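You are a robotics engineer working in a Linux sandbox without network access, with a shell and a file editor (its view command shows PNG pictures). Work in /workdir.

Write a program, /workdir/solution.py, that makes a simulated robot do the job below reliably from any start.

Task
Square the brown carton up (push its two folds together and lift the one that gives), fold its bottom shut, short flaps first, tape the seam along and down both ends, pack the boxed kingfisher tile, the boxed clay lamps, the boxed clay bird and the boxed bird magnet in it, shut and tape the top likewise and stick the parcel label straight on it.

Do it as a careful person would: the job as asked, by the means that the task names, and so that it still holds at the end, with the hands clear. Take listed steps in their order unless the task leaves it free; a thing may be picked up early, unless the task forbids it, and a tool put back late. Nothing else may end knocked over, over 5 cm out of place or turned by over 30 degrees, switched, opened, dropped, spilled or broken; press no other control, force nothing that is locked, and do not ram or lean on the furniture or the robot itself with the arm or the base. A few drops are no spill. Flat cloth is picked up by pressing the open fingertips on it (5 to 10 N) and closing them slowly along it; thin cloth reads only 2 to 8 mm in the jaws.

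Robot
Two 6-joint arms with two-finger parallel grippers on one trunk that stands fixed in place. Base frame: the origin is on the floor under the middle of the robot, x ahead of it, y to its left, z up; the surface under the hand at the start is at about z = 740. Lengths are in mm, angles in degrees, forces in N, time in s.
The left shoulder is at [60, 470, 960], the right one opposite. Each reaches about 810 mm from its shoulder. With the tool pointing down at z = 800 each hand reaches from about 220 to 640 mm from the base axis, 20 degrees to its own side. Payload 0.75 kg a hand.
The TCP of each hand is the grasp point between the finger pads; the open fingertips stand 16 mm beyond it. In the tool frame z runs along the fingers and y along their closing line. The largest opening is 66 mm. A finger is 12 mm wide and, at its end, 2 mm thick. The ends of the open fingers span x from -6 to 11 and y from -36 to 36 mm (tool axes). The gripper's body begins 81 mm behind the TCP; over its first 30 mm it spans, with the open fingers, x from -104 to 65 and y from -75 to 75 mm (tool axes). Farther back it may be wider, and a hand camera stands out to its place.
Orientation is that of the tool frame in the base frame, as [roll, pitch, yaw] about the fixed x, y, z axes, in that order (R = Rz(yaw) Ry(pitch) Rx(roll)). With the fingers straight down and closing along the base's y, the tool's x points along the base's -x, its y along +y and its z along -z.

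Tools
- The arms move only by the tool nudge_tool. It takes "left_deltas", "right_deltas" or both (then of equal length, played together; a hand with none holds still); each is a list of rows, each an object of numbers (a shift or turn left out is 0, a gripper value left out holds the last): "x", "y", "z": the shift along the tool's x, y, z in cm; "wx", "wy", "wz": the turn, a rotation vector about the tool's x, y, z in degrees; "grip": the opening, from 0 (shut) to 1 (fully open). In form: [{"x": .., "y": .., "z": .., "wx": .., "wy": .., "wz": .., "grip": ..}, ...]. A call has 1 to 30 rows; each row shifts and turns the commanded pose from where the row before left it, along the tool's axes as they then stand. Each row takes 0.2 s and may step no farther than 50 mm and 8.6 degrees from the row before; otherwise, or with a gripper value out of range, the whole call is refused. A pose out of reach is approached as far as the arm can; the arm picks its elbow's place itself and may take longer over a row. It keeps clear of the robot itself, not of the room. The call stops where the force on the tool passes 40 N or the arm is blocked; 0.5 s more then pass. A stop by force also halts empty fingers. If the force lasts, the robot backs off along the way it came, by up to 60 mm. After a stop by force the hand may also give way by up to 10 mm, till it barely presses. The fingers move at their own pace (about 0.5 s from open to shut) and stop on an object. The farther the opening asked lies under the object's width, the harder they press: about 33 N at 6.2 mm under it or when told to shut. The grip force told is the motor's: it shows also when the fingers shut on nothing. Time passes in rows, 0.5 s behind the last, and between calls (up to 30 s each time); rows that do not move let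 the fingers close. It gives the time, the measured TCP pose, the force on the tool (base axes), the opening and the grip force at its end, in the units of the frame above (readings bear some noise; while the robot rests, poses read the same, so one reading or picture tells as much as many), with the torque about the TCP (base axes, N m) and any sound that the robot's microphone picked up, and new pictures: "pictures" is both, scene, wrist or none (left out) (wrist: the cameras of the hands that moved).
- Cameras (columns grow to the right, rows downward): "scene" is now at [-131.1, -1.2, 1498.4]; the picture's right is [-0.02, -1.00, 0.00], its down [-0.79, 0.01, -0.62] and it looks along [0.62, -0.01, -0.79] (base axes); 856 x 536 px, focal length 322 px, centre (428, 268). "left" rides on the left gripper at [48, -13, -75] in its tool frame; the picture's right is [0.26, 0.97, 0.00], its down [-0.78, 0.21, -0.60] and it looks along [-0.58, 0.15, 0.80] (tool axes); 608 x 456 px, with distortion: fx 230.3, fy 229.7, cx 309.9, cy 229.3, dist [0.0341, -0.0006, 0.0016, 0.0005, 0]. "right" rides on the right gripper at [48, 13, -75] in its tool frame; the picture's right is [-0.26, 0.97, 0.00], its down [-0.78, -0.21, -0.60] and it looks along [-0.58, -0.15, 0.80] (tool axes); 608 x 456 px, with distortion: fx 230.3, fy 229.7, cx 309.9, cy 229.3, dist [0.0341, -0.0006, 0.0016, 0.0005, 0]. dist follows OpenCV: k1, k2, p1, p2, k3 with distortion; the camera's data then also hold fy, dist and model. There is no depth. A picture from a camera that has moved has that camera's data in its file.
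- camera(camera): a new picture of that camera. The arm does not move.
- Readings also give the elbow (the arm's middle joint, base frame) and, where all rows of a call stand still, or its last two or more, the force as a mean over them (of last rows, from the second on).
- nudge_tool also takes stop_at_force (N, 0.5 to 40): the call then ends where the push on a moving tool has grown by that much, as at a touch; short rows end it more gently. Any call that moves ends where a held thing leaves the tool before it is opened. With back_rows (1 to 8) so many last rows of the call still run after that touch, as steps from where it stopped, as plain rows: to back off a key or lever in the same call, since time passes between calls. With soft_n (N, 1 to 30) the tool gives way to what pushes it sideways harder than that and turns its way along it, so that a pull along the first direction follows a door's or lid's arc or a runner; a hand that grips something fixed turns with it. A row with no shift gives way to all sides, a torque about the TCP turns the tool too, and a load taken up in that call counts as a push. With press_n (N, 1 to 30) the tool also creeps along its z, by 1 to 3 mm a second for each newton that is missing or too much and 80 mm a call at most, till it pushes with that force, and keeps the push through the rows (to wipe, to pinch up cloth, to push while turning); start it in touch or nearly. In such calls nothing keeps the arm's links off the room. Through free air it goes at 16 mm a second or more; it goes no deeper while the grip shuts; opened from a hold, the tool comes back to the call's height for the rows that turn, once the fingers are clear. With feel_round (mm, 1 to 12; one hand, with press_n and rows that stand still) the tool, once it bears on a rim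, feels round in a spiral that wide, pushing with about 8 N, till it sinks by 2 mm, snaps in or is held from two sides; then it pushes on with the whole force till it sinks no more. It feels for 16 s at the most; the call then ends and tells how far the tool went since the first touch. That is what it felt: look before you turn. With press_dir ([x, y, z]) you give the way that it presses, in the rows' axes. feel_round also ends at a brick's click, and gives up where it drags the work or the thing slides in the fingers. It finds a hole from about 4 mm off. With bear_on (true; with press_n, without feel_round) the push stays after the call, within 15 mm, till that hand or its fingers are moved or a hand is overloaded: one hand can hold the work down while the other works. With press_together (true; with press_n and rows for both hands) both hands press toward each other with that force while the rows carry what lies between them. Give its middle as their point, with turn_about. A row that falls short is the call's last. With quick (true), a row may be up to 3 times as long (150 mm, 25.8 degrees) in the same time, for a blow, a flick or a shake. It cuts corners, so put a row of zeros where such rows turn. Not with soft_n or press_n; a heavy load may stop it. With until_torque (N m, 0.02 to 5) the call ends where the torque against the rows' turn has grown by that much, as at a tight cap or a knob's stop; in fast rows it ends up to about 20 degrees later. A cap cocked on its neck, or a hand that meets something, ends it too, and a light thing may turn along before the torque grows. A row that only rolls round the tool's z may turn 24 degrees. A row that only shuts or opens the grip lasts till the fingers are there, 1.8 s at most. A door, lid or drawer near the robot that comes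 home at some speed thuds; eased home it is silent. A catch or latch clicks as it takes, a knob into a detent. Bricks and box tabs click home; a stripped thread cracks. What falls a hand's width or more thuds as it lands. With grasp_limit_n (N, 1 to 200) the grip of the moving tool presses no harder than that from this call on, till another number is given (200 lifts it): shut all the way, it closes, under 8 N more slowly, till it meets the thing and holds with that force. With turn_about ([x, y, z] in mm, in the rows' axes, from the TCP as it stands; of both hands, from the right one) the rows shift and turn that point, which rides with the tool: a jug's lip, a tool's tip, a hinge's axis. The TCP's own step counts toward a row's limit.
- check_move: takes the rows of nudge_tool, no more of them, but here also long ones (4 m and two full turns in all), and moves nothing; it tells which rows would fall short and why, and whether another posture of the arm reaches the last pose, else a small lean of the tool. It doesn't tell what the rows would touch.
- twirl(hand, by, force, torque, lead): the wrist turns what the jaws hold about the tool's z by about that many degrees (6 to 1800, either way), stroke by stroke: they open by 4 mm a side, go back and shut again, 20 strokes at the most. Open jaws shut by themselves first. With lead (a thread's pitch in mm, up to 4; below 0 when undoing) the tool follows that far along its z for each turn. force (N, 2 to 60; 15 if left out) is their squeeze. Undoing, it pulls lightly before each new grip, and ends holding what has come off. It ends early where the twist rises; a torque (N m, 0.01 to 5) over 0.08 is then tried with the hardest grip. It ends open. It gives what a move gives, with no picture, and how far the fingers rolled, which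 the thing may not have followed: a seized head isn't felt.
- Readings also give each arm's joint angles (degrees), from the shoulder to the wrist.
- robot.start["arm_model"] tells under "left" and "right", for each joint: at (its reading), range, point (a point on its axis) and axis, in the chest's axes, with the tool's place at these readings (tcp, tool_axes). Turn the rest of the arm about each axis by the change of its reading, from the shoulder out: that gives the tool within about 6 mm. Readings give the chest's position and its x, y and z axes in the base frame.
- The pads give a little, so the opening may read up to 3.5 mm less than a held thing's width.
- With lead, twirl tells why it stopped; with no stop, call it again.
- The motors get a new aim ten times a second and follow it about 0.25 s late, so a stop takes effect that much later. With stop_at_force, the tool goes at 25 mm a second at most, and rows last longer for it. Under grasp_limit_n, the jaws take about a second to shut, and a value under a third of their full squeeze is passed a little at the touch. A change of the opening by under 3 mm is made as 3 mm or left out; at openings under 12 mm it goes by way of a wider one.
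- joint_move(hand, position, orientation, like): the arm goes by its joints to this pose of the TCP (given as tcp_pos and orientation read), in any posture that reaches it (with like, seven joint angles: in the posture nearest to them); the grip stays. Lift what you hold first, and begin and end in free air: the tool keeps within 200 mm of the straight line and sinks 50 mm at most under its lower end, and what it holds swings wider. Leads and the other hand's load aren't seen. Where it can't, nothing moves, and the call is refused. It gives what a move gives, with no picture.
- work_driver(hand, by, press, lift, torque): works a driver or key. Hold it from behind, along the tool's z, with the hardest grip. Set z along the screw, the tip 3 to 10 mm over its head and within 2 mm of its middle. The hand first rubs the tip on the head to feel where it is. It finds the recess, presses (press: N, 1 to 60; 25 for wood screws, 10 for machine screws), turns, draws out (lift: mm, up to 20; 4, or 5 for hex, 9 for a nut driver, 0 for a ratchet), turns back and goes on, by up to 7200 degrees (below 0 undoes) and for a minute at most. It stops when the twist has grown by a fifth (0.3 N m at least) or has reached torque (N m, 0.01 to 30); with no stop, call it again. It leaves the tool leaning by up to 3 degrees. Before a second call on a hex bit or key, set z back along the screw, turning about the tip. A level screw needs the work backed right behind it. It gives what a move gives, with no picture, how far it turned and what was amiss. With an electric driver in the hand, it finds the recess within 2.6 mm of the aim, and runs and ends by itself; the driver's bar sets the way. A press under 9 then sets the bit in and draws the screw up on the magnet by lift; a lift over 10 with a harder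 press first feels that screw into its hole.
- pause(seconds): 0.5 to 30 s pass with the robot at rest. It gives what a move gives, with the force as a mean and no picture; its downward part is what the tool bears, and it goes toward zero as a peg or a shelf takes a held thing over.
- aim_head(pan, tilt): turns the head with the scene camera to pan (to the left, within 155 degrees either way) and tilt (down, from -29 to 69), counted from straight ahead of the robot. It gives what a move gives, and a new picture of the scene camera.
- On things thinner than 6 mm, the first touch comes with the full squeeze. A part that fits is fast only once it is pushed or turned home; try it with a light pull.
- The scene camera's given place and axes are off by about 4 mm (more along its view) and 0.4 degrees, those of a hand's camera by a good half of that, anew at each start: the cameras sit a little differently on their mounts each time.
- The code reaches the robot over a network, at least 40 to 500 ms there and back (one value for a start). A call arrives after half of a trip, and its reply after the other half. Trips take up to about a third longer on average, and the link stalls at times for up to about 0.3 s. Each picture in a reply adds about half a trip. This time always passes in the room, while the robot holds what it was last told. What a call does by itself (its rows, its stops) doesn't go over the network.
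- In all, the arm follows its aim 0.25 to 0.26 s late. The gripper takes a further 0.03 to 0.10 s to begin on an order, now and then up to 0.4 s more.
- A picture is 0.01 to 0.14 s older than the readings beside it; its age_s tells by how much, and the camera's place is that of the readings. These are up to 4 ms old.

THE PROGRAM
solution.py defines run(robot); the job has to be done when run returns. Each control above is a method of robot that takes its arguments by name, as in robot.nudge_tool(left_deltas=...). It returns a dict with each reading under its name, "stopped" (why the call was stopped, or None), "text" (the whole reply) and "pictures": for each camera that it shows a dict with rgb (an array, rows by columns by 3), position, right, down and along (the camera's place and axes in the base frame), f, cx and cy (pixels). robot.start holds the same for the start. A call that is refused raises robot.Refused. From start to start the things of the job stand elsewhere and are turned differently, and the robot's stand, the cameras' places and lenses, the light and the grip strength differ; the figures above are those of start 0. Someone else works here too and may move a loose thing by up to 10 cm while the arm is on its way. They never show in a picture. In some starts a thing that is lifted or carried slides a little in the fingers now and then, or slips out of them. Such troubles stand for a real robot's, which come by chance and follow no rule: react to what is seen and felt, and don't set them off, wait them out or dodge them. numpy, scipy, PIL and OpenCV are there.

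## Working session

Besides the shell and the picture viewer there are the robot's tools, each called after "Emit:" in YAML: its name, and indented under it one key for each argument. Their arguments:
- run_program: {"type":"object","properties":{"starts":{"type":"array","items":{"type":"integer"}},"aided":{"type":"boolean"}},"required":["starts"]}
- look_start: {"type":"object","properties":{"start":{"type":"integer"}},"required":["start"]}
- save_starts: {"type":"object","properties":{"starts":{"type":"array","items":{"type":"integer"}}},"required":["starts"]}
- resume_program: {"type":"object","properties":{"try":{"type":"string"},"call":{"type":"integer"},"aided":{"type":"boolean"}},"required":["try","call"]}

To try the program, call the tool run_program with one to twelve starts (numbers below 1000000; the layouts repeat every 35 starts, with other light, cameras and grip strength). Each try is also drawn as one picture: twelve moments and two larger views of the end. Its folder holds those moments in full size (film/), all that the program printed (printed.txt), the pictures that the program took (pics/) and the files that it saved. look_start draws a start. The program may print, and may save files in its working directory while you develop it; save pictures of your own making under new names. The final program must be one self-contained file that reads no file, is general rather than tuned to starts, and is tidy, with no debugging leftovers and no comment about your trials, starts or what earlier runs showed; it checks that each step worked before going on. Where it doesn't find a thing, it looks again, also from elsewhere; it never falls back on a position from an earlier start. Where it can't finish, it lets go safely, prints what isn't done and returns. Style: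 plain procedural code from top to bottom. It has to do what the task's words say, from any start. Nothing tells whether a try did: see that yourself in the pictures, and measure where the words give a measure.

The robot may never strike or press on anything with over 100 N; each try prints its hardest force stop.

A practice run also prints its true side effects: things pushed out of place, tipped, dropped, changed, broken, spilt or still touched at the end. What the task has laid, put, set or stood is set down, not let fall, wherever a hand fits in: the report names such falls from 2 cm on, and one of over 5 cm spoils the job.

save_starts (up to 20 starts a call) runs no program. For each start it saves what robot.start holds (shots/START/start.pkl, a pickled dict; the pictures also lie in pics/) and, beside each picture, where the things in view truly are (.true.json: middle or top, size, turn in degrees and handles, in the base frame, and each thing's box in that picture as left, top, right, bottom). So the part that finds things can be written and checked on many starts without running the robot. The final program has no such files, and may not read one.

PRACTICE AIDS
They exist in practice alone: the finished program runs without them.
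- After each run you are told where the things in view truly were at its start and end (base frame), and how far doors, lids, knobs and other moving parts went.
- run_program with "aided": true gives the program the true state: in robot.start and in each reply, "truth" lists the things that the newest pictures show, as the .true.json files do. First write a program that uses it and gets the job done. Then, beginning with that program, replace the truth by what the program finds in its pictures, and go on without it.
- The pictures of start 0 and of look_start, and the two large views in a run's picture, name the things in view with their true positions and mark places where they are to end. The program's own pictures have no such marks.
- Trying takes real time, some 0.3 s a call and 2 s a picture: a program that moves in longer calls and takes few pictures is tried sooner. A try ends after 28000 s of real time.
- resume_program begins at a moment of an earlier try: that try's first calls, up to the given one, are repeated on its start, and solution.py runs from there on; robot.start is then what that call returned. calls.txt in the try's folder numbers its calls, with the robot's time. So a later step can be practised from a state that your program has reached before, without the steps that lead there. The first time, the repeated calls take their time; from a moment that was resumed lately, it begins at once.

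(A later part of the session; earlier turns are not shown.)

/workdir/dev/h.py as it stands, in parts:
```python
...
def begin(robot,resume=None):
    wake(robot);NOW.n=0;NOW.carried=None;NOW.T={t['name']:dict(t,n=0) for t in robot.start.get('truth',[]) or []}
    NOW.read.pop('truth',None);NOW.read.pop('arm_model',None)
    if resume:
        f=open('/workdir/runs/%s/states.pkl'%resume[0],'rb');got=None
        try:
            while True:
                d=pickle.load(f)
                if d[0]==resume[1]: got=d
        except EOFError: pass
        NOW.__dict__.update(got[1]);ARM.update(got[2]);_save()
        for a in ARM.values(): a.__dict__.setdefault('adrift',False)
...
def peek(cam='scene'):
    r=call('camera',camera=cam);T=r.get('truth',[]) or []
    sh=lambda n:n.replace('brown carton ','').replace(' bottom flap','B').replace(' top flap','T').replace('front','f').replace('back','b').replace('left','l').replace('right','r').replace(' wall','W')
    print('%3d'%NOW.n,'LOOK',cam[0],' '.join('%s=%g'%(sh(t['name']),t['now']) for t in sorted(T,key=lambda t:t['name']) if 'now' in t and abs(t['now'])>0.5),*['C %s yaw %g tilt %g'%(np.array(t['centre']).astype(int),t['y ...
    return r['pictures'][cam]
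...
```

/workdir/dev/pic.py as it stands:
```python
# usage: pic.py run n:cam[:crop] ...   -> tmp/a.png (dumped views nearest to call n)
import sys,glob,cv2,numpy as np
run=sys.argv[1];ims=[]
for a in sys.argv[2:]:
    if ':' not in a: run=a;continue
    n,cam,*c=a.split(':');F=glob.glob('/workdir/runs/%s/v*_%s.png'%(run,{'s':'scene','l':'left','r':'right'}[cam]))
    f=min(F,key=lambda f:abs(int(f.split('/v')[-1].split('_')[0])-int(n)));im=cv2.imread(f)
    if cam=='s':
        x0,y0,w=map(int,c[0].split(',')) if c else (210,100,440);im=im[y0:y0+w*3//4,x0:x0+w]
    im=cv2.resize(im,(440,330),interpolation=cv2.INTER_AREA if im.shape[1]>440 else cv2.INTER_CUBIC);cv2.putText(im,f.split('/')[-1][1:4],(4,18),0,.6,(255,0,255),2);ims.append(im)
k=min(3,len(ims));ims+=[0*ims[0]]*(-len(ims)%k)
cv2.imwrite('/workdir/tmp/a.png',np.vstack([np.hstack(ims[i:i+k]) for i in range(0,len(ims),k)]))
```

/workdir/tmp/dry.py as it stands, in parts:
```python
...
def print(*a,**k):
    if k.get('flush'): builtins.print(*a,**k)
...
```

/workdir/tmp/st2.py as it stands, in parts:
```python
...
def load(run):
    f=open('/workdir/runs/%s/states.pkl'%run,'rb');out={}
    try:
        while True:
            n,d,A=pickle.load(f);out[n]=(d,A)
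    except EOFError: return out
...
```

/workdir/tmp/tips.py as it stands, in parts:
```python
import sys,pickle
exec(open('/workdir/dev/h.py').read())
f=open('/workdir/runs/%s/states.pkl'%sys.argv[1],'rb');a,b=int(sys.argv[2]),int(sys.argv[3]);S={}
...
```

```bash
cd /workdir && cat src/b_camera.py src/d1_match.py
```

```text
# ---------------------------------------------------------------- the cameras

SURVEY = np.array([[39, 19, 80, -12, 77, 2], [75, -17, 137, -61, 70, -32], [51, -13, 111, -9, 47, 37],
                   [42, 3, 96, 9, 47, 154], [33, 36, 60, -2, 89, 108], [-8, 29, 81, 28, 109, 23],
                   [5, -24, 156, 77, 42, 59], [-48, -35, 155, 51, 56, 63]], float)  # varied postures over the table
CAMERA_DOUBT = {"scene": [0.4] * 3 + [4] * 3, "left": [0.25] * 3 + [2.5] * 3 + [2] * 6,
                "right": [0.25] * 3 + [2.5] * 3 + [2] * 6}  # turn and shift on the mount, then the joints' offsets


def camera_pose(view, error):
    """Where a camera truly was, given its error on the mount and its arm's joint offsets."""
    p, rotation = view.mount
    p, rotation = p + rotation @ error[3:6], rotation @ turn(error[:3])
    if view.name == "scene":
        return p, rotation
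    tcp, axes = forward(view.name, view.q + error[6:])
    return tcp + axes @ p, axes @ rotation


def picture(name):
    """A new picture, with its camera's lens and true pose."""
    data = call("camera", camera=name)["pictures"][name]
    u, _, v = np.linalg.svd(np.column_stack([data["right"], data["down"], data["along"]]))
    view = SimpleNamespace(name=name, rgb=np.ascontiguousarray(data["rgb"], np.uint8),
                           focal=np.array([data["f"], data.get("fy", data["f"])]),
                           middle=np.array([data["cx"], data["cy"]]), lens=np.array(data.get("dist", np.zeros(5)), float),
                           mount=(np.array(data["position"], float), u @ v),
                           arms={hand: (joints(hand), opening(hand)) for hand in HANDS})
    if name in HANDS:
        view.q = joints(name) - ARM[name].offset
        tcp, axes = forward(name, view.q)
        view.mount = axes.T @ (view.mount[0] - tcp), axes.T @ view.mount[1]
    view.eye, view.axes = camera_pose(view, NOW.error[name])
    return view


def distort(view, x, y):
    k1, k2, p1, p2, k3 = view.lens
    r = np.minimum(x * x + y * y, 9)
    gain = 1 + r * (k1 + r * (k2 + r * k3))
    return x * gain + 2 * p1 * x * y + p2 * (r + 2 * x * x), y * gain + p1 * (r + 2 * y * y) + 2 * p2 * x * y


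def project(view, points):
    """The pixels of points; far outside the picture for points behind the camera."""
    local = (points - view.eye) @ view.axes
    depth = np.maximum(local[..., 2], 1e-3)
    return np.stack(distort(view, local[..., 0] / depth, local[..., 1] / depth), -1) * view.focal + view.middle


def rays(view, pixels):
    """The lines of sight through pixels, in the camera's axes, at depth 1."""
    seen = (np.asarray(pixels, float) - view.middle) / view.focal
    true = seen.copy()
    for _ in range(8):
        true += seen - np.stack(distort(view, true[..., 0], true[..., 1]), -1)
    return np.concatenate([true, np.ones_like(true[..., :1])], -1)


def on_level(view, pixels, z):
    """Where the lines of sight through pixels meet the height z."""
    lines = rays(view, pixels) @ view.axes.T
    return view.eye + lines * (z - view.eye[2]) / np.minimum(lines[..., 2:], -1e-3)


def landmarks(views):
    """Spots that three or more views show: per sighting the view, the spot's number and the line of sight."""
    sift, lines, marks, pairs = cv2.SIFT_create(1300, contrastThreshold=0.015), [], [], []
    for view in views:
        light = cv2.erode(cv2.GaussianBlur(view.rgb.max(2), (0, 0), 1.5), np.ones((7, 7))) > 55
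        spots, mark = sift.detectAndCompute(cv2.cvtColor(view.rgb, cv2.COLOR_RGB2GRAY), light.astype(np.uint8))
        lines.append(rays(view, np.array([spot.pt for spot in spots]).reshape(-1, 2)))
        marks.append(np.sqrt(mark / mark.sum(1, keepdims=True)) if spots else None)
    first = np.cumsum([0] + [len(line) for line in lines])
    for i, a in enumerate(views):
        for j, b in enumerate(views[:i]):
            if min(len(lines[i]), len(lines[j])) < 12:
                continue
            alike = marks[i] @ marks[j].T
            best, (second, top) = alike.argmax(1), np.partition(alike, -2, axis=1)[:, -2:].T
            mine = np.flatnonzero((1 - top < 0.64 * (1 - second)) & (alike.argmax(0)[best] == np.arange(len(best))))
            normal = np.cross(lines[i][mine] @ a.axes.T, b.eye - a.eye)
            other = lines[j][best[mine]] @ b.axes.T
            mine = mine[np.abs((normal * other).sum(1)) < 0.15 * np.linalg.norm(normal, axis=1) * np.linalg.norm(other, axis=1)]
            if len(mine) >= 12:
                good = cv2.findEssentialMat(lines[i][mine, :2], lines[j][best[mine], :2], np.eye(3), cv2.RANSAC, 0.99, 0.005)[1]
                if good is not None and good.sum() >= 12:
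                    mine = mine[good.ravel() > 0]
                    pairs.append([first[i] + mine, first[j] + best[mine]])
    if not pairs:
        raise Failed("the cameras show too little to find their places")
    pairs = np.hstack(pairs)
    count, spot = connected_components(sparse.coo_matrix((np.ones(pairs.shape[1]), pairs), (first[-1],) * 2), directed=False)
    seer = np.repeat(np.arange(len(views)), np.diff(first))
    sightings, seers = np.bincount(spot), np.bincount(np.unique(spot * 100 + seer) // 100, minlength=count)
    keep = ((sightings >= 3) & (sightings == seers))[spot]
    return seer[keep], np.unique(spot[keep], return_inverse=True)[1], np.vstack(lines)[keep]


def block_matrix(values, column, columns):
    """A sparse matrix that has each small block of values in rows of its own, at the block column given."""
    return sparse.bsr_matrix((values, column, np.arange(len(values) + 1)),
                             (len(values) * values.shape[1], columns * values.shape[2])).tocsr()


def calibrate(views):
    """Find the joints' offsets and the cameras' errors that make all views agree (bundle adjustment)."""
    seer, spot, line = landmarks(views)
    doubt = np.concatenate(list(CAMERA_DOUBT.values()))
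    part = {"scene": slice(0, 6), "left": slice(6, 18), "right": slice(18, 30)}
    error, count, focal = np.zeros(30), spot.max() + 1, np.array([view.focal[0] for view in views])[seer]

    def summed(values):
        total = np.zeros((count,) + values.shape[1:])
        np.add.at(total, spot, values)
        return total

    for step in range(14):
        effect = np.zeros((len(views), 6, 30))
        for i, view in enumerate(views):
            view.eye, view.axes = camera_pose(view, error[part[view.name]])
            for k in np.arange(30)[part[view.name]]:
                eye, axes = camera_pose(view, (error + 1e-3 * np.eye(30)[k])[part[view.name]])
                effect[i, :, k] = np.r_[(axes @ view.axes.T)[[2, 0, 1], [1, 2, 0]], eye - view.eye] / 1e-3
        eye, axes = np.array([v.eye for v in views])[seer], np.array([v.axes for v in views])[seer]
        if step == 0:
            along = np.einsum("nij,nj->ni", axes, line) / np.linalg.norm(line, axis=1, keepdims=True)
            across = np.eye(3) - along[:, :, None] * along[:, None]
            points = np.linalg.solve(summed(across) + 1e-4 * np.eye(3),
                                     summed(across @ eye[..., None]) + 1e-4 * np.array([[500], [0], [TABLE]]))[..., 0]
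        offset = points[spot] - eye
        local = np.einsum("nji,nj->ni", axes, offset)
        depth = np.maximum(local[:, 2:], 30)
        wrong = (local[:, :2] / depth - line[:, :2]) * focal[:, None]
        weight = (local[:, 2] > 30) / np.sqrt(max(0.7, 12 * 0.55 ** step) ** 2 + (wrong ** 2).sum(1))
        slope = np.concatenate([np.tile(np.eye(2), (len(spot), 1, 1)), (-local[:, :2] / depth)[..., None]], 2)
        by_point = np.einsum("nij,nkj->nik", slope, axes) * (focal * weight / depth[:, 0])[:, None, None]
        by_view = block_matrix(np.concatenate([np.cross(by_point, offset[:, None]), -by_point], 2), seer, len(views))
        by_error, rest = by_view @ effect.reshape(-1, 30), (wrong * weight[:, None]).ravel()
        ease = block_matrix(np.linalg.inv(summed(by_point.transpose(0, 2, 1) @ by_point) + 1e-6 * np.eye(3)), np.arange(count), count)
        by_point = block_matrix(by_point, spot, count)
        shared, pull = by_point.T @ by_error, by_point.T @ rest
        change = -np.linalg.solve(by_error.T @ by_error - shared.T @ (ease @ shared) + np.diag(doubt ** -2.0),
                                  by_error.T @ rest - shared.T @ (ease @ pull) + error / doubt ** 2)
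        error += change
        points -= (ease @ (pull + shared @ change)).reshape(-1, 3)
    NOW.error = {name: error[part[name]] for name in part}
    for view in views:
        view.eye, view.axes = camera_pose(view, NOW.error[view.name])
    return np.median(np.linalg.norm(wrong, axis=1)), points


def survey():
    """Look at the table from many postures and calibrate arms and cameras by it. Gives the views."""
    NOW.error = {name: np.zeros(len(doubt)) for name, doubt in CAMERA_DOUBT.items()}
    call("aim_head", pan=0, tilt=50)
    views = []
    for q in SURVEY:
        swing(q, q, rest=3)
        views += [picture(hand) for hand in HANDS]
    views.append(picture("scene"))
    NOW.calibration = calibrate(views)
    for hand in HANDS:
        ARM[hand].offset = NOW.error[hand][6:]
        ARM[hand].q = ARM[hand].q + ARM[hand].offset
    return views


# ---------------------------------------------------------------- matching shapes to pictures

COLOURS = {"teal": (155, 195, 0.17, 1, 0.15, 1), "red": (-15, 18, 0.35, 1, 0.15, 1), "yellow": (44, 62, 0.55, 1, 0.25, 1),
           "white": (-60, 300, 0, 0.2, 0.55, 1), "grey": (-60, 300, 0, 0.22, 0, 0.62), "blue": (198, 230, 0.33, 1, 0.15, 1),
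           "orange": (18, 46, 0.62, 1, 0.25, 1), "card": (22, 52, 0.25, 0.8, 0.15, 1)}  # ranges of hue, saturation, value


def digest(view):
    """Add to a view its colours, its edges' doubled directions, and where the arms leave it free."""
    rgb = cv2.GaussianBlur(view.rgb.astype(np.float32) / 255, (0, 0), 0.6)
    view.hsv = cv2.cvtColor(rgb, cv2.COLOR_RGB2HSV)
    view.hsv[..., 0] -= 360 * (view.hsv[..., 0] > 300)
    arms = np.zeros(rgb.shape[:2], np.uint8)
    for hand, (q, width) in view.arms.items():
        middles, sizes = balls(hand, q, width)
        middles, sizes = np.vstack([middles, np.linspace(SHOULDER[hand], links(hand, q)[2], 6)]), np.r_[sizes, [55] * 6]
        for pixel, depth, size in zip(project(view, middles), (middles - view.eye) @ view.axes[:, 2], sizes):
            if depth > 15 and np.abs(pixel).max() < 3000:
                cv2.circle(arms, tuple(map(int, pixel)), int(view.focal[0] * (size * 1.3 + 10) / depth), 1, -1)
    dark = (view.hsv[..., 2] < 0.14) | (view.hsv[..., 2] < 0.42) & (view.hsv[..., 1] < 0.33) & (np.abs(view.hsv[..., 0] - 105) > 40)
    view.free = 1 - cv2.dilate(cv2.morphologyEx(arms * dark, cv2.MORPH_OPEN, np.ones((2, 2))), np.ones((5, 5))).astype(np.float32)
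    gx, gy = [cv2.Sobel(np.log(rgb + 0.12), -1, dx, 1 - dx, scale=1 / 8) for dx in (1, 0)]
    xx, yy, xy = (gx * gx).mean(2), (gy * gy).mean(2), (gx * gy).mean(2)
    steep = np.sqrt(xx + yy) + 1e-6
    view.layers = {("edges", 0): np.dstack([yy - xx, -2 * xy]) * (view.free / steep / (steep + 0.05))[..., None], ("free", 0): view.free}
    return view


def look(*names):
    return [digest(picture(name)) for name in names]


def sample(view, name, pixels, blur=0):
    """The edges, the free share or a colour's share at rows of pixels, blurred by about so many pixels."""
    level = int(np.clip(np.round(np.log2(blur + 1e-3)) + 1, 0, 6))
    if (name, 0) not in view.layers:
        view.layers[name, 0] = cv2.inRange(view.hsv, COLOURS[name][::2], COLOURS[name][1::2]) * view.free / 255
    if (name, level) not in view.layers:
        view.layers[name, level] = cv2.GaussianBlur(view.layers[name, 0], (0, 0), 2 ** (level - 1))
    return cv2.remap(view.layers[name, level], np.clip(pixels, -9, 9999).astype(np.float32), None, cv2.INTER_LINEAR)


def outline(corners, step):
    """Points along the sides of a polygon, and the side's direction at each."""
    sides = np.roll(corners, -1, 0) - corners
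    lengths = np.linalg.norm(sides, axis=1)
    count = int(lengths.sum() / step) + 1
    side, share = np.divmod(np.interp((np.arange(count) + 0.5) / count * lengths.sum(), np.r_[0, np.cumsum(lengths)], np.arange(len(sides) + 1)), 1)
    side = side.astype(int)
    return corners[side] + sides[side] * share[:, None], sides[side] / lengths[side, None]


def shape(faces, colours, step):
    """Convex faces with marks on them: points on their edges, and points within that are to have their colours."""
    faces, colours = [np.asarray(face, float) for face in faces], np.broadcast_to(colours, len(faces))
    edges, within = [outline(face, step) for face in faces], {}
    for face, colour in zip(faces, colours):
        for share in (0.85, 0.5) if colour else ():
            within.setdefault(colour, []).append(outline(face.mean(0) + (face - face.mean(0)) * share, step * 2)[0])
    points, along = map(np.vstack, zip(*edges))
    return SimpleNamespace(faces=faces, marks={"edges": points, **{name: np.vstack(p) for name, p in within.items()}}, along=along)


def in_sight(eye, points, faces):
    """Which points no face hides from the eye."""
    seen, lines = np.ones(len(points), bool), points - eye
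    for face in faces:
        sides = np.roll(face, -1, 0) - face
        normal = unit(cross(sides[0], sides[1]))
        inward = np.cross(normal, sides) / np.linalg.norm(sides, axis=1, keepdims=True)
        height, beyond = (eye - face[0]) @ normal, (points - face[0]) @ normal
        behind = np.flatnonzero(beyond * np.sign(height) < -0.4)
        through = eye + lines[behind] * (height / (height - beyond[behind]))[:, None]
        seen[behind[(through @ inward.T - (face * inward).sum(1)).min(1) > -0.5]] = False
    return seen


def edge_support(view, points, along, shifts, blur):
    """For each shift and each point: how well the picture has an edge there that runs the given way."""
    way = project(view, points + along) - project(view, points)
    double = 2 * np.arctan2(way[:, 1], way[:, 0])
    return (sample(view, "edges", project(view, points + shifts[:, None]), blur) * np.column_stack([np.cos(double), np.sin(double)])).sum(2)


def visible(views, model, pose):
    return [{name: in_sight((view.eye - pose[0]) @ pose[1], points, model.faces) for name, points in model.marks.items()} for view in views]


def support(views, model, pose, sight, shifts, blur):
    """For each shift of a posed shape: the edge and the colour found at its marks; and how many of each are in view."""
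    found, counts = np.zeros((2, len(shifts))), np.zeros(2)
    for view, seen in zip(views, sight):
        pixels = blur * view.focal[0] / np.linalg.norm(pose[0] - view.eye)
        for name, points in model.marks.items():
            if seen[name].any():
                points, kind = pose[0] + points[seen[name]] @ pose[1].T, int(name != "edges")
                if kind:
                    found[1] += sample(view, name, project(view, points + shifts[:, None]), pixels).sum(1)
                else:
                    found[0] += edge_support(view, points, model.along[seen[name]] @ pose[1].T, shifts, pixels).sum(1) * max(1, pixels / 2) ** 0.7
                counts[kind] += sample(view, "free", project(view, points[None])).sum()
    return found, counts


def fit(views, model, pose, reach, swing, plane=np.eye(3), coarse=None):
    """Shift a shape within a plane and turn it there, from coarse to fine, till it matches the views.

    Gives its pose, and the shares of its edges and of its colours that the views show.
    """
    size, step = np.linalg.norm(model.marks["edges"], axis=1).mean(), min(max(reach / 5, 2), 8 + reach / 60)
    weights = np.array([1, 0.4 * len(model.marks["edges"]) / max(1, sum(map(len, model.marks.values())) - len(model.marks["edges"]))])
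    best, used = [(0, pose)], coarse or views
    while step > 0.25:
        across, turns = np.arange(-round(reach / step), round(reach / step) + 1) * step, int(np.ceil(np.radians(swing) * size / step))
        shifts, found = np.stack(np.meshgrid(across, across, 0), -1).reshape(-1, 3) @ plane.T, []
        for _, (p, rotation) in best:
            sights = {}
            for angle in np.linspace(-swing, swing, 2 * turns + 1):
                turned, key = (p, turn(plane[:, 2] * angle) @ rotation), round(angle / 40)
                sights[key] = sights.get(key) or visible(used, model, turned)
                worth = weights @ support(used, model, turned, sights[key], shifts, step * 0.55)[0]
                found += [(worth[k], (p + shifts[k], turned[1])) for k in np.argsort(-worth)[:1 + len(shifts) // 300]]
        best = []
        for worth, (p, rotation) in sorted(found, key=lambda item: -item[0])[:300]:
            if len(best) < step - 1.5 * bool(best) and all(np.linalg.norm(p - q) + np.linalg.norm(rotation - r) * size > 3 * step for _, (q, r) in best) or not best:
                best.append((worth, (p, rotation)))
        used, step = views, step / 2
        reach, swing = 2 * step, min(swing, np.degrees(2 * step / size))
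    pose = best[0][1]
    found, counts = support(views, model, pose, visible(views, model, pose), np.zeros((1, 3)), 0.5)
    return pose, found[:, 0] / (counts + 10)
```

```bash
cd /workdir && ls runs | tail -14; sed -n '/roll2/,/pack0/p' runs/072_start12/log.txt | cut -c1-170; echo; sed -n '/CK pack3/,/CK foldT/p' runs/072_start12/log.txt | cut -c1-170
```

```text
069_start4
070_start26
070_start4
071_start1
071_start13
071_start26
071_start30
071_start4
072_start10
072_start12
072_start13
072_start26
072_start30
072_start4
248 == CK roll2 t 459.7
253 find_carton upright sh90 w 0.51 (0.31) at [361  67] -90 moved [0 0] -1 carton err [-2.4  3.2] 0.9 tilt 90
262 find_carton upright sh90 w 0.50 (0.30) at [365   1] -90 moved [0 2] 0 carton err [-3.9  2.2] 1.4 tilt 90
267 find_carton upright sh90 w 0.51 (0.35) at [364   1] -89 moved [-1  0] 0 carton err [-4.9  2.2] 1.9 tilt 90
275 find_carton upright sh90 w 0.62 (0.42) at [363   3] -90 moved [0 2] -0 carton err [-3.4  4. ] 0.4 tilt 90
275    flaps [-37.5 -39.    0.    0. ] lB=90 lT=-40 lW=90 rB=90 rT=-38
280 find_carton upright sh90 w 0.60 (0.40) at [366   3] -90 moved [3 0] -1 carton err [-0.4  4.5] -0.2 tilt 90
288 find_carton upright sh90 w 0.62 (0.40) at [367   3] -90 moved [1 0] -0 carton err [-2.4  4.7] 0.6 tilt 90
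288    flaps [-37.5 -39.  -57.5 -53. ] bB=90 bT=-54 fB=90 fT=-52 lT=-40 lW=90 rT=-38
288 == CK splay t 521.5
289 take kingfisher tile clear -4
294 find_good   w 0.65 (0.54) at [356 221] -173 moved [-2 -2] -1 r tile err [-6.8  2. ] 0.3 tilt 0
306 find_carton upright sh90 w 0.65 (0.48) at [367 -24] -91 moved [  0 -27] -0 carton err [-0.9  4.7] 0.2 tilt 90
306 held kingfisher tile w 0.68 slid [ 1.  -0.5  3.4] [-0.   0.6  0. ] g 53.8
310 find_carton upright sh90 w 0.65 (0.48) at [366 -24] -91 moved [0 0] 0 carton err [-1.4  4.7] 0.4 tilt 90
310 held kingfisher tile w 0.68 slid [0.7 0.5 5.6] [-0.   2.8  0. ] g 53.8
320 check_packed   w 0.80 (0.69) at [369  35] 176 moved [ 2 -1] 0 r tile err [-3.3  2.1] 1.1 tilt 0
320 == CK pack0 t 574.4

406 == CK pack3 t 711.1
411 find_carton upright sh90 w 0.54 (0.38) at [358 -24] -90 moved [-2  0] 0 carton err [-3.9  3.7] 0.8 tilt 90
420 find_carton upright sh90 w 0.53 (0.36) at [364  21] -90 moved [0 1] 0 carton err [-4.4  4. ] 0.4 tilt 90
424 find_carton upright sh90 w 0.59 (0.42) at [365  21] -90 moved [0 0] 0 carton err [-3.9  4. ] 0.4 tilt 90
432 find_carton upright sh90 w 0.56 (0.40) at [365  20] -90 moved [0 0] -0 carton err [-3.9  3.5] 0.2 tilt 90
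432    flaps [ 83.5  86.5 -57.5 -53. ] bT=-53 fT=-52 lB=90 lT=-98 lW=90 rB=90 rT=-99
436 find_carton upright sh90 w 0.65 (0.47) at [366  21] -90 moved [1 0] 0 carton err [-2.9  4. ] 0.4 tilt 90
445 find_carton upright sh90 w 0.61 (0.44) at [363  20] -87 moved [-3  0] 2 carton err [-2.9  2.8] 1.6 tilt 90
445    flaps [83.5 86.5 48.5 47. ] bT=48 fB=90 fT=49 lB=90 lT=-98 lW=90 rB=90 rT=-99
445 == CK foldT t 789.0
```

```bash
cd /workdir && cat > tmp/fl.py <<'E'
import sys,pickle
exec(open('/workdir/dev/h.py').read())
f=open('/workdir/runs/%s/states.pkl'%sys.argv[1],'rb');a,b=int(sys.argv[2]),int(sys.argv[3]);last=None
sh=lambda n:n[13:].replace(' bottom flap','B').replace(' top flap','T').replace('front','f').replace('back','b').replace('left','l').replace('right','r').replace(' wall','W')
try:
  while True:
    n,d,A=pickle.load(f)
    if a<=n<=b:
        T=d['T'];s=' '.join('%s=%.0f'%(sh(k),t['now']) for k,t in sorted(T.items()) if 'now' in t and t['n']==n and abs(t['now'])>1.5 and abs(t['now']-90)>1.5)
        c=T.get('brown carton')
        if c and c['n']==n: s+=' C %s %.0f'%(np.round(c['centre']).astype(int),c['yaw'])
        if s and s!=last: print(n,s);last=s
except EOFError: pass
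E
python tmp/fl.py 072_start12 288 432 | awk 'NR%2==1' | cut -c1-100 | head -30; python tmp/tips.py 072_start12 420 430
```

```text
288 bT=-54 fT=-52 lT=-40 rT=-38 C [447  -3 792] -91
295 bT=-54 lT=-60 rT=-38 C [445 -22 792] -91
297 bT=-54 lT=-61 rT=-38 C [446 -21 793] -91
299 bT=-53 lT=-81 rT=-38 C [445 -31 792] -91
301 bT=-53 fT=-52 lT=-45 rT=-38 C [445 -30 792] -91
318 bT=-53 fT=-52 lT=-45 rT=-38 C [445 -30 792] -91
333 bT=-53 fT=-52 lT=-45 rT=-38 C [445 -30 792] -91
345 bT=-53 fT=-52 lT=-45 rT=-38 C [445 -30 792] -91
350 lT=-45 rT=-38 C [445 -30 792] -91
360 bT=-53 fT=-52 lT=-45 rT=-38 C [445 -30 792] -91
366 bT=-53 rT=-38 C [439 -29 792] -91
369 bT=-53 fT=-52 C [439 -29 792] -91
375 bT=-53 lT=-45 rT=-38 C [439 -29 792] -91
382 bT=-53 lT=-45 rT=-38 C [439 -29 792] -91
398 bT=-53 fT=-52 C [439 -29 792] -91
404 bT=-53 fT=-52 lT=-45 rT=-38 C [439 -29 792] -91
412 bT=-53 fT=-52 lT=-64 rT=-63 C [439 -29 792] -91
414 lT=-170 rT=-170 C [442 -27 792] -91
416 lT=-160 rT=-159 C [446  17 792] -90
427 lT=-98 rT=-99 C [446  17 792] -90
420 l [363 170 862] F[ 5 -4 -2] g0 | r [ 365 -132 861] F[ 4 4 -2] g0
421 l [369 197 947] F[-0 0 -3] g0 | r [ 374 -155 947] F[-1 -0 -3] g0
425 l [370 197 949] F[-2 -0 -1] g0 | r [ 374 -155 948] F[-2 0 -2] g0
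426 l [370 197 882] F[ 1 -0 2] g0 | r [ 375 -156 882] F[1 0 2] g0
427 l [372 104 802] F[-3 4 1] g0 | r [374 -62 802] F[-4 -6 0] g0
428 l [372 102 802] F[-2 3 1] g0 | r [375 -61 802] F[-2 -4 1] g0
429 l [371 118 946] F[-0 -0 -3] g0 | r [373 -76 946] F[-0 -0 -3] g0
```

```bash
cd /workdir && python tmp/tips.py 072_start12 289 304 l; python dev/pic.py 072_start12 294:s 306:s 424:s 424:l 424:r 432:s
```

```text
289 l [498 52 937] F[ 2 -1 -1] g0
290 l [368 222 998] F[ 4 -4 0] g66
291 l [367 224 914] F[-2 2 0] g66
292 l [367 223 826] F[ 1 -1 2] g66
295 l [367 221 803] F[1 1 4] g66
296 l [366 221 802] F[0 2 4] g66
297 l [365 223 801] F[ 4 -4 0] g66
298 l [367 221 802] F[ 0 -1 -2] g66
299 l [367 222 777] F[0 0 4] g66
301 l [367 224 912] F[ 0 0 -4] g54
302 l [368 223 997] F[ 0 -1 -2] g54
303 l [351 21 952] F[-5 8 -3] g54
```

View /workdir/tmp/a.png

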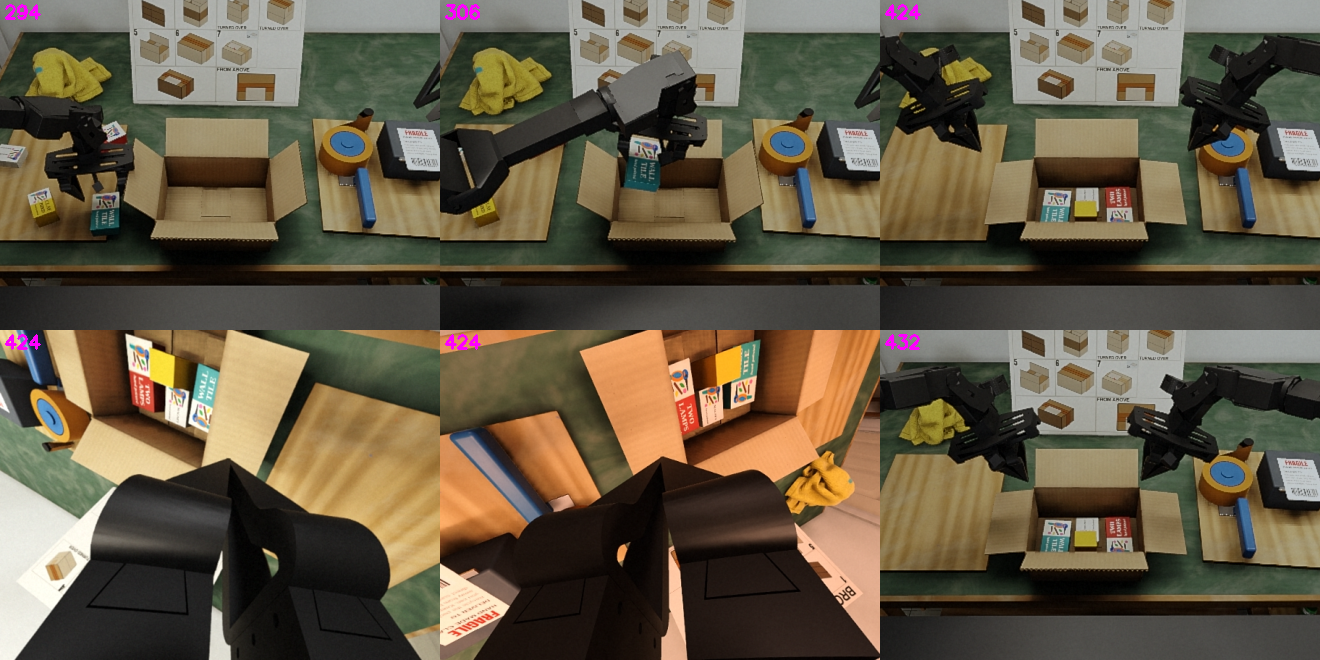

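```bash
cd /workdir && sed -n '/CK pack0/,/CK pack3/p' runs/072_start12/log.txt | cut -c1-150; python tmp/tips.py 072_start12 356 377 l; python dev/pic.py 072_start12 349:l 354:l 366:l 376:l 376:s 406:l
```

```text
320 == CK pack0 t 574.4
321 take clay lamps clear 4
326 find_good   w 0.55 (0.36) at [558 262] 125 moved [4 0] 1  lamps err [-5.1  4.4] 0.4 tilt 0
337 find_carton upright sh90 w 0.57 (0.42) at [367 -24] -91 moved [0 0] 0 carton err [-0.9  4.2] 0.4 tilt 90
337 held clay lamps w 0.81 slid [ 1.  -0.   7.5] [ 0.  -0.6 -0. ] g 49.1
347 check_packed   w 0.79 (0.66) at [368 -89] 1 moved [ 2 -3] -1  lamps err [-2.4  3.1] -0.5 tilt 0
347 == CK pack1 t 617.9
348 take clay bird clear 4
352 find_good   w 0.56 (0.44) at [369 349] -154 moved [2 2] -2 y bird err [-5.7  4. ] -0.1 tilt 0
363 find_carton upright sh90 w 0.61 (0.45) at [366 -24] -91 moved [0 0] 0 carton err [-1.4  4.2] 0.4 tilt 90
363 held clay bird w 0.63 slid [0.5 0.5 1.9] [ 0.   1.8 -0. ] g 41.0
373 check_packed   w 0.26 (0.18) at [339 -22] -8 moved [9 2] -7 y bird err [-5.4  3.8] -7.0 tilt 90
373 == CK pack2 t 662.7
374 take bird magnet clear 4
381 find_good   w 0.62 (0.49) at [509 462] 81 moved [0 2] 0 magnet err [-8.9  4.6] -0.9 tilt 0
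381 take bird magnet clear 4
396 find_carton upright sh90 w 0.64 (0.48) at [360 -24] -90 moved [-6  0] 0 carton err [-1.9  3.7] 0.6 tilt 90
396 held bird magnet w 0.54 slid [-1.   0.5  5. ] [-0.  -0.5  0. ] g 45.0
406 check_packed   w 0.55 (0.44) at [387 -25] -2 moved [-8 -2] -1 magnet err [-3.1  3.2] -0.7 tilt 0
406 == CK pack3 t 711.1
356 l [366 349 812] F[-2 2 1] g62
357 l [366 348 784] F[ 1 -1 2] g62
358 l [366 349 782] F[0 0 3] g41
359 l [365 348 923] F[-0 0 -3] g41
360 l [308 -25 952] F[-5 10 -3] g41
364 l [307 -25 954] F[-6 9 -3] g41
365 l [326 -24 843] F[ 2 -2 3] g41
366 l [325 -23 839] F[ 2 -4 -2] g41
367 l [325 -25 846] F[ 0 0 -4] g41
368 l [326 -22 840] F[ 5 -9 -1] g41
369 l [336 -23 791] F[-4 9 9] g41
370 l [336 -23 785] F[0 0 2] g49
371 l [307 -25 956] F[-5 9 -2] g49
375 l [509 459 916] F[ 7 0 -0] g66
376 l [509 460 827] F[1 0 2] g66
```

View /workdir/tmp/a.png

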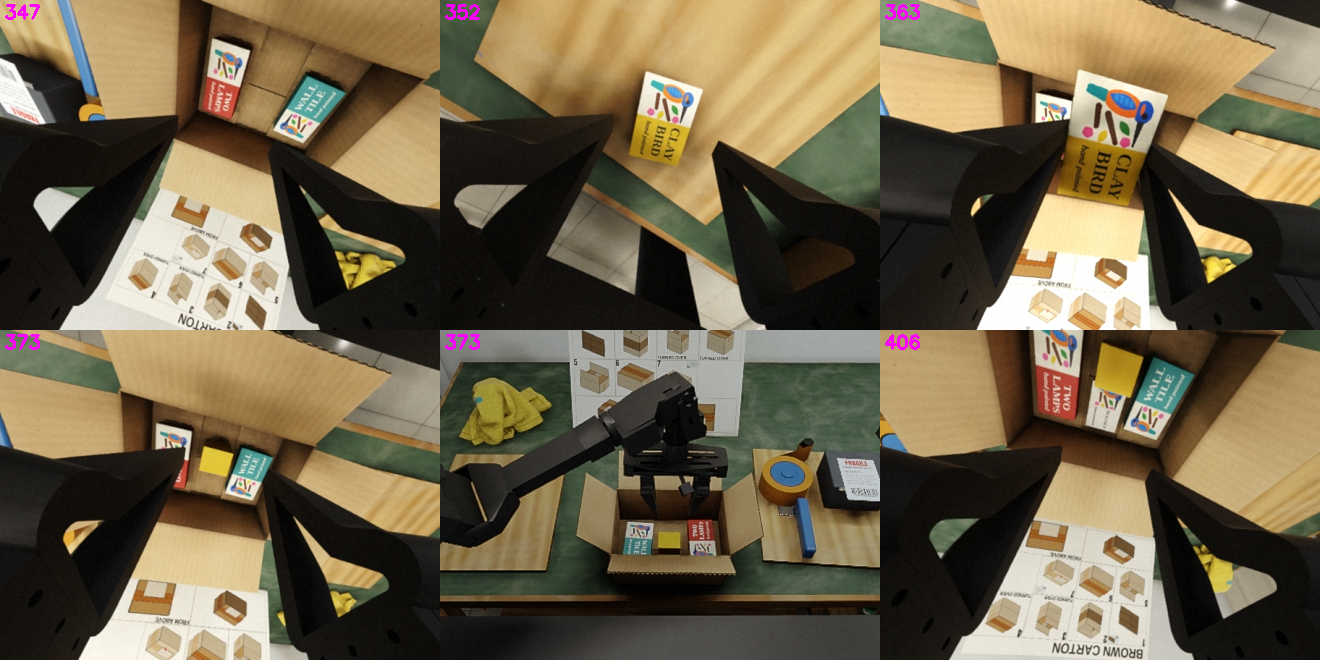

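```bash
cd /workdir && cat > tmp/dist.py <<'E'
import sys,pickle,glob,numpy as np
for r in sorted(glob.glob('runs/0[67]*_start*/states.pkl'))[-int(sys.argv[1]):]:
    f=open(r,'rb');last={};out=[]
    try:
        while True:
            n,d,A=pickle.load(f)
            for k,t in d['T'].items():
                if 'centre' in t and not k.startswith('brown carton '):
                    c=np.array(t['centre'])
                    if k in last and np.linalg.norm(c-last[k])>12 and abs(c[2]-last[k][2])<2 and c[2]<790 and (k!='brown carton' or c[2]<755): out.append('%s@%d %s'%(k[-6:],n,(c-last[k])[:2].round()))
                    last[k]=c
    except EOFError: pass
    print(r[5:-11],n,out)
E
python tmp/dist.py 22 | cut -c1-220; sed -n '/CK stand/,/CK roll2/p' runs/072_start30/log.txt | cut -c1-140
```

```text
067_start30 145 []
067_start4 143 [' board@72 [-10. -16.]', 'pe gun@75 [  0. -14.]', 'carton@84 [ -8. -12.]', ' board@99 [ -1. -33.]', ' board@123 [  2. -31.]', 'pe gun@132 [  1. -13.]']
067_start7 140 []
068_start1 64 []
068_start26 36 []
068_start30 52 []
068_start4 68 ['carton@49 [19. -1.]', 'carton@50 [21.  1.]']
069_start26 73 ['carton@36 [51. -6.]', 'carton@49 [19. -4.]']
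069_start4 84 ['carton@36 [25. -1.]']
070_start26 29 []
070_start4 270 ['carton@36 [26.  0.]']
071_start1 452 ['pe gun@244 [ 19. -17.]', 'pe gun@259 [21. -7.]', ' lamps@427 [83. 16.]', 'magnet@430 [15. 17.]', 'y bird@436 [ 46. -48.]']
071_start13 125 []
071_start26 137 ['carton@36 [ 27. -14.]']
071_start30 249 ['carton@66 [ -1. -21.]']
071_start4 335 ['carton@36 [30. -6.]']
072_start10 62 ['carton@36 [21. -3.]', 'r tile@60 [ 3. 12.]', 'y bird@60 [ 3. 14.]', 'magnet@60 [ 1. 12.]']
072_start12 604 ['r tile@415 [ 8. 42.]', ' lamps@415 [ 9. 42.]', 'y bird@415 [ 9. 42.]', 'magnet@415 [ 9. 43.]', 'r tile@456 [-31. -49.]', ' lamps@456 [70.  7.]', 'y bird@456 [ 29. -43.]', 'r tile@513 [15. -7.]', ' lamps
072_start13 56 []
072_start26 70 ['carton@36 [ 29. -14.]']
072_start30 298 ['carton@66 [ -2. -19.]']
072_start4 554 ['carton@36 [33. -7.]', 'magnet@381 [-56. -15.]', 'magnet@382 [-35.  -9.]', ' lamps@448 [91. 26.]']
 83 == CK stand t 166.1
 87 find_carton bottom up sh86 w 0.65 (0.42) at [422  48] -93 moved [ 0 -4] 0 carton err [ 0.4 -4.4] 0.3 tilt 90
100 find_carton bottom up sh86 w 0.62 (0.38) at [356 117] -84 moved [ 2 63] 6 carton err [-2.6 -2.4] -0.8 tilt 90
104 find_carton bottom up sh86 w 0.62 (0.38) at [360 118] -83 moved [4 0] 1 carton err [ 0.9 -1.9] -0.1 tilt 90
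117 find_carton bottom up sh86 w 0.61 (0.38) at [332  80] -97 moved [-22  25] -7 carton err [-2.5 -5.3] 1.0 tilt 90
121 find_carton bottom up sh86 w 0.54 (0.32) at [332  78] -97 moved [ 0 -2] -0 carton err [-2.5 -6.8] 0.9 tilt 90
129 find_carton bottom up sh87 w 0.63 (0.42) at [332  75] -99 moved [ 0 -4] -2 carton err [-2.  -3.3] -0.9 tilt 90
129    flaps [86.5 91.   0.   0. ] lB=91 lW=87 rB=87
133 find_carton bottom up sh87 w 0.60 (0.40) at [332  76] -98 moved [0 2] 0 carton err [-2.  -2.3] -0.4 tilt 90
142 find_carton bottom up sh87 w 0.64 (0.44) at [328  79] -97 moved [-4  3] 2 carton err [-2.7 -0.6] 0.3 tilt 90
142    flaps [86.5 91.  51.5 47. ] bB=53 fB=50 lB=91 lW=89 rB=88
142 == CK foldB t 299.0
147 find_carton bottom up sh87 w 0.68 (0.47) at [329  78] -97 moved [1 0] 0 carton err [-1.7 -1.1] 0.3 tilt 90
156 find_carton bottom up sh87 w 0.47 (0.26) at [390  58] -31 moved [6 4] 2 carton err [4.6 3.4] 2.8 tilt 95
161 find_carton bottom up sh87 w 0.45 (0.24) at [392  60] -31 moved [2 2] 0 carton err [6.6 5.9] 3.2 tilt 95
169 find_gun   w 0.74 (0.53) at [ 480 -138] -3 moved [0 0] -0 pe gun err [-3.2  3.8] 0.3 tilt 0
184 held gun w 0.76 pitch -1.7 true -2.1 grip [-36.7 -17.9  -3.3] g 21.8
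187 find_carton bottom up sh87 w 0.56 (0.33) at [385  53] -31 moved [-7 -7] 0 carton err [5.8 0.4] 1.2 tilt 91
225 held gun w 0.71 pitch 47.0 true 47.8 grip [-59.2 -17.5 -11.9] g 21.7
232 find_carton bottom up sh87 w 0.59 (0.37) at [390 189] -68 moved [  5 136] -37 carton err [ 1.1 -2. ] -0.3 tilt 90
232 == CK tapeB t 480.8
240 find_carton bottom up sh87 w 0.62 (0.39) at [389 198] -59 moved [0 8] 10 carton err [ 1.  -1.2] 0.4 tilt 90
244 find_carton bottom up sh87 w 0.58 (0.37) at [390 198] -59 moved [0 0] -0 carton err [ 1.5 -0.7] 0.0 tilt 90
253 find_carton bottom up sh87 w 0.56 (0.35) at [374 197] -89 moved [2 0] 1 carton err [-0.2  1. ] 1.2 tilt 90
257 == CK unyawB t 533.8
261 find_carton bottom up sh87 w 0.56 (0.36) at [374 197] -89 moved [0 0] -0 carton err [-0.8  1.5] 0.8 tilt 90
270 find_carton on its side sh90 w 0.58 (0.39) at [378 197] -90 moved [-2  0] 0 carton err [-0.8 -0.5] -0.5 tilt 180
270 == CK roll1 t 560.2
276 find_carton on its side sh90 w 0.61 (0.42) at [379 197] -89 moved [2 0] 1 carton err [ 0.8 -0.5] 0.1 tilt 180
297 find_carton upright sh90 w 0.31 (0.10) at [331 197] -87 moved [-24   0] 3 carton err [-4.3 -2.2] 5.3 tilt 121
```

```bash
cd /workdir && python tmp/fl.py 072_start30 83 232 | cut -c1-90 | awk 'NR%2==0' | head -40; python tmp/tips.py 072_start30 188 215 r; python dev/pic.py 072_start30 87:s 100:s 156:s 187:s 225:s 257:s
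```

```text
84 bW=94 lW=86 rW=86 C [345  57 866] -93
90 lB=11 rB=12 C [348  53 866] -94
92 bW=87 lB=10 lW=93 rW=93 C [280  63 866] -92
94  C [280 105 890] -89
97 bW=93 lW=87 rW=87 C [283 111 866] -83
107 bW=93 fT=-2 lB=13 lW=87 rB=7 rW=87 C [285 111 866] -83
109 bW=94 lB=13 lW=86 rW=86 C [279  69 866] -90
111 bW=95 lW=85 rW=85 C [264 121 894] -98
114 bW=96 lW=84 rW=84 C [259  96 866] -98
118 bW=96 lW=84 rW=84 C [259  96 866] -98
125 bW=93 lB=151 lW=87 rB=143 rW=87 C [258  89 866] -98
136 bW=92 fB=82 lW=88 rW=88 C [256  89 866] -97
138 bB=71 fB=71 C [255  89 866] -97
150 bB=53 fB=50 rB=88 C [258  88 866] -97
152 bB=53 fB=50 rB=87 C [343  -9 878] -34
164 bB=88 C [338 -12 876] -34
167  C [338 -13 874] -33
178  C [339 -12 874] -32
194  C [340 -12 873] -32
200 bB=57 fB=63 rB=88 C [286  30 866] -31
202 bB=80 bW=93 fB=43 lW=87 rW=87 C [320 160 869] -69
212 bB=53 bW=93 fB=42 lW=87 rW=87 C [318 163 866] -68
229 bB=53 bW=93 fB=42 lW=87 rW=87 C [318 163 866] -68
188 r [498 -14 871] F[ 1 1 -2] g22
189 r [503 -13 876] F[-2 -1 -6] g22
190 r [496 -15 871] F[ 6 3 -6] g22
191 r [497 -15 870] F[ 8 4 -7] g22
192 r [488 -6 870] F[10 0 -6] g22
193 r [476  5 871] F[12 -1 -6] g23
194 r [473  6 896] F[ 4 -2 -8] g24
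195 r [472  6 917] F[ 4 -2 -8] g24
196 r [490 -11 917] F[-1 -0 -7] g22
197 r [480 -6 931] F[10 2 -5] g22
198 r [478 -11 908] F[ 8 2 -5] g22
199 r [427 20 904] F[13 -1 -5] g28
200 r [399 39 909] F[ 6 3 -6] g24
201 r [398 38 908] F[ 4 1 -5] g22
203 r [296 98 904] F[ 2 3 -6] g22
204 r [298 108 931] F[ 1 0 -7] g22
205 r [275 119 912] F[-0 -7 -3] g22
206 r [305 103 911] F[ 1 7 -6] g22
207 r [308 102 890] F[-0 1 -2] g22
208 r [307 101 865] F[-0 0 -2] g22
209 r [281 112 863] F[ 0 -4 -3] g22
210 r [274 118 863] F[ 1 7 -6] g22
211 r [386 53 987] F[-3 -4 -5] g22
212 r [386 53 988] F[-3 -4 -5] g22
213 r [387 54 988] F[-3 -4 -4] g22
214 r [ 470 -201 926] F[ 5 3 -5] g22
215 r [ 469 -201 926] F[ 5 3 -6] g22
```

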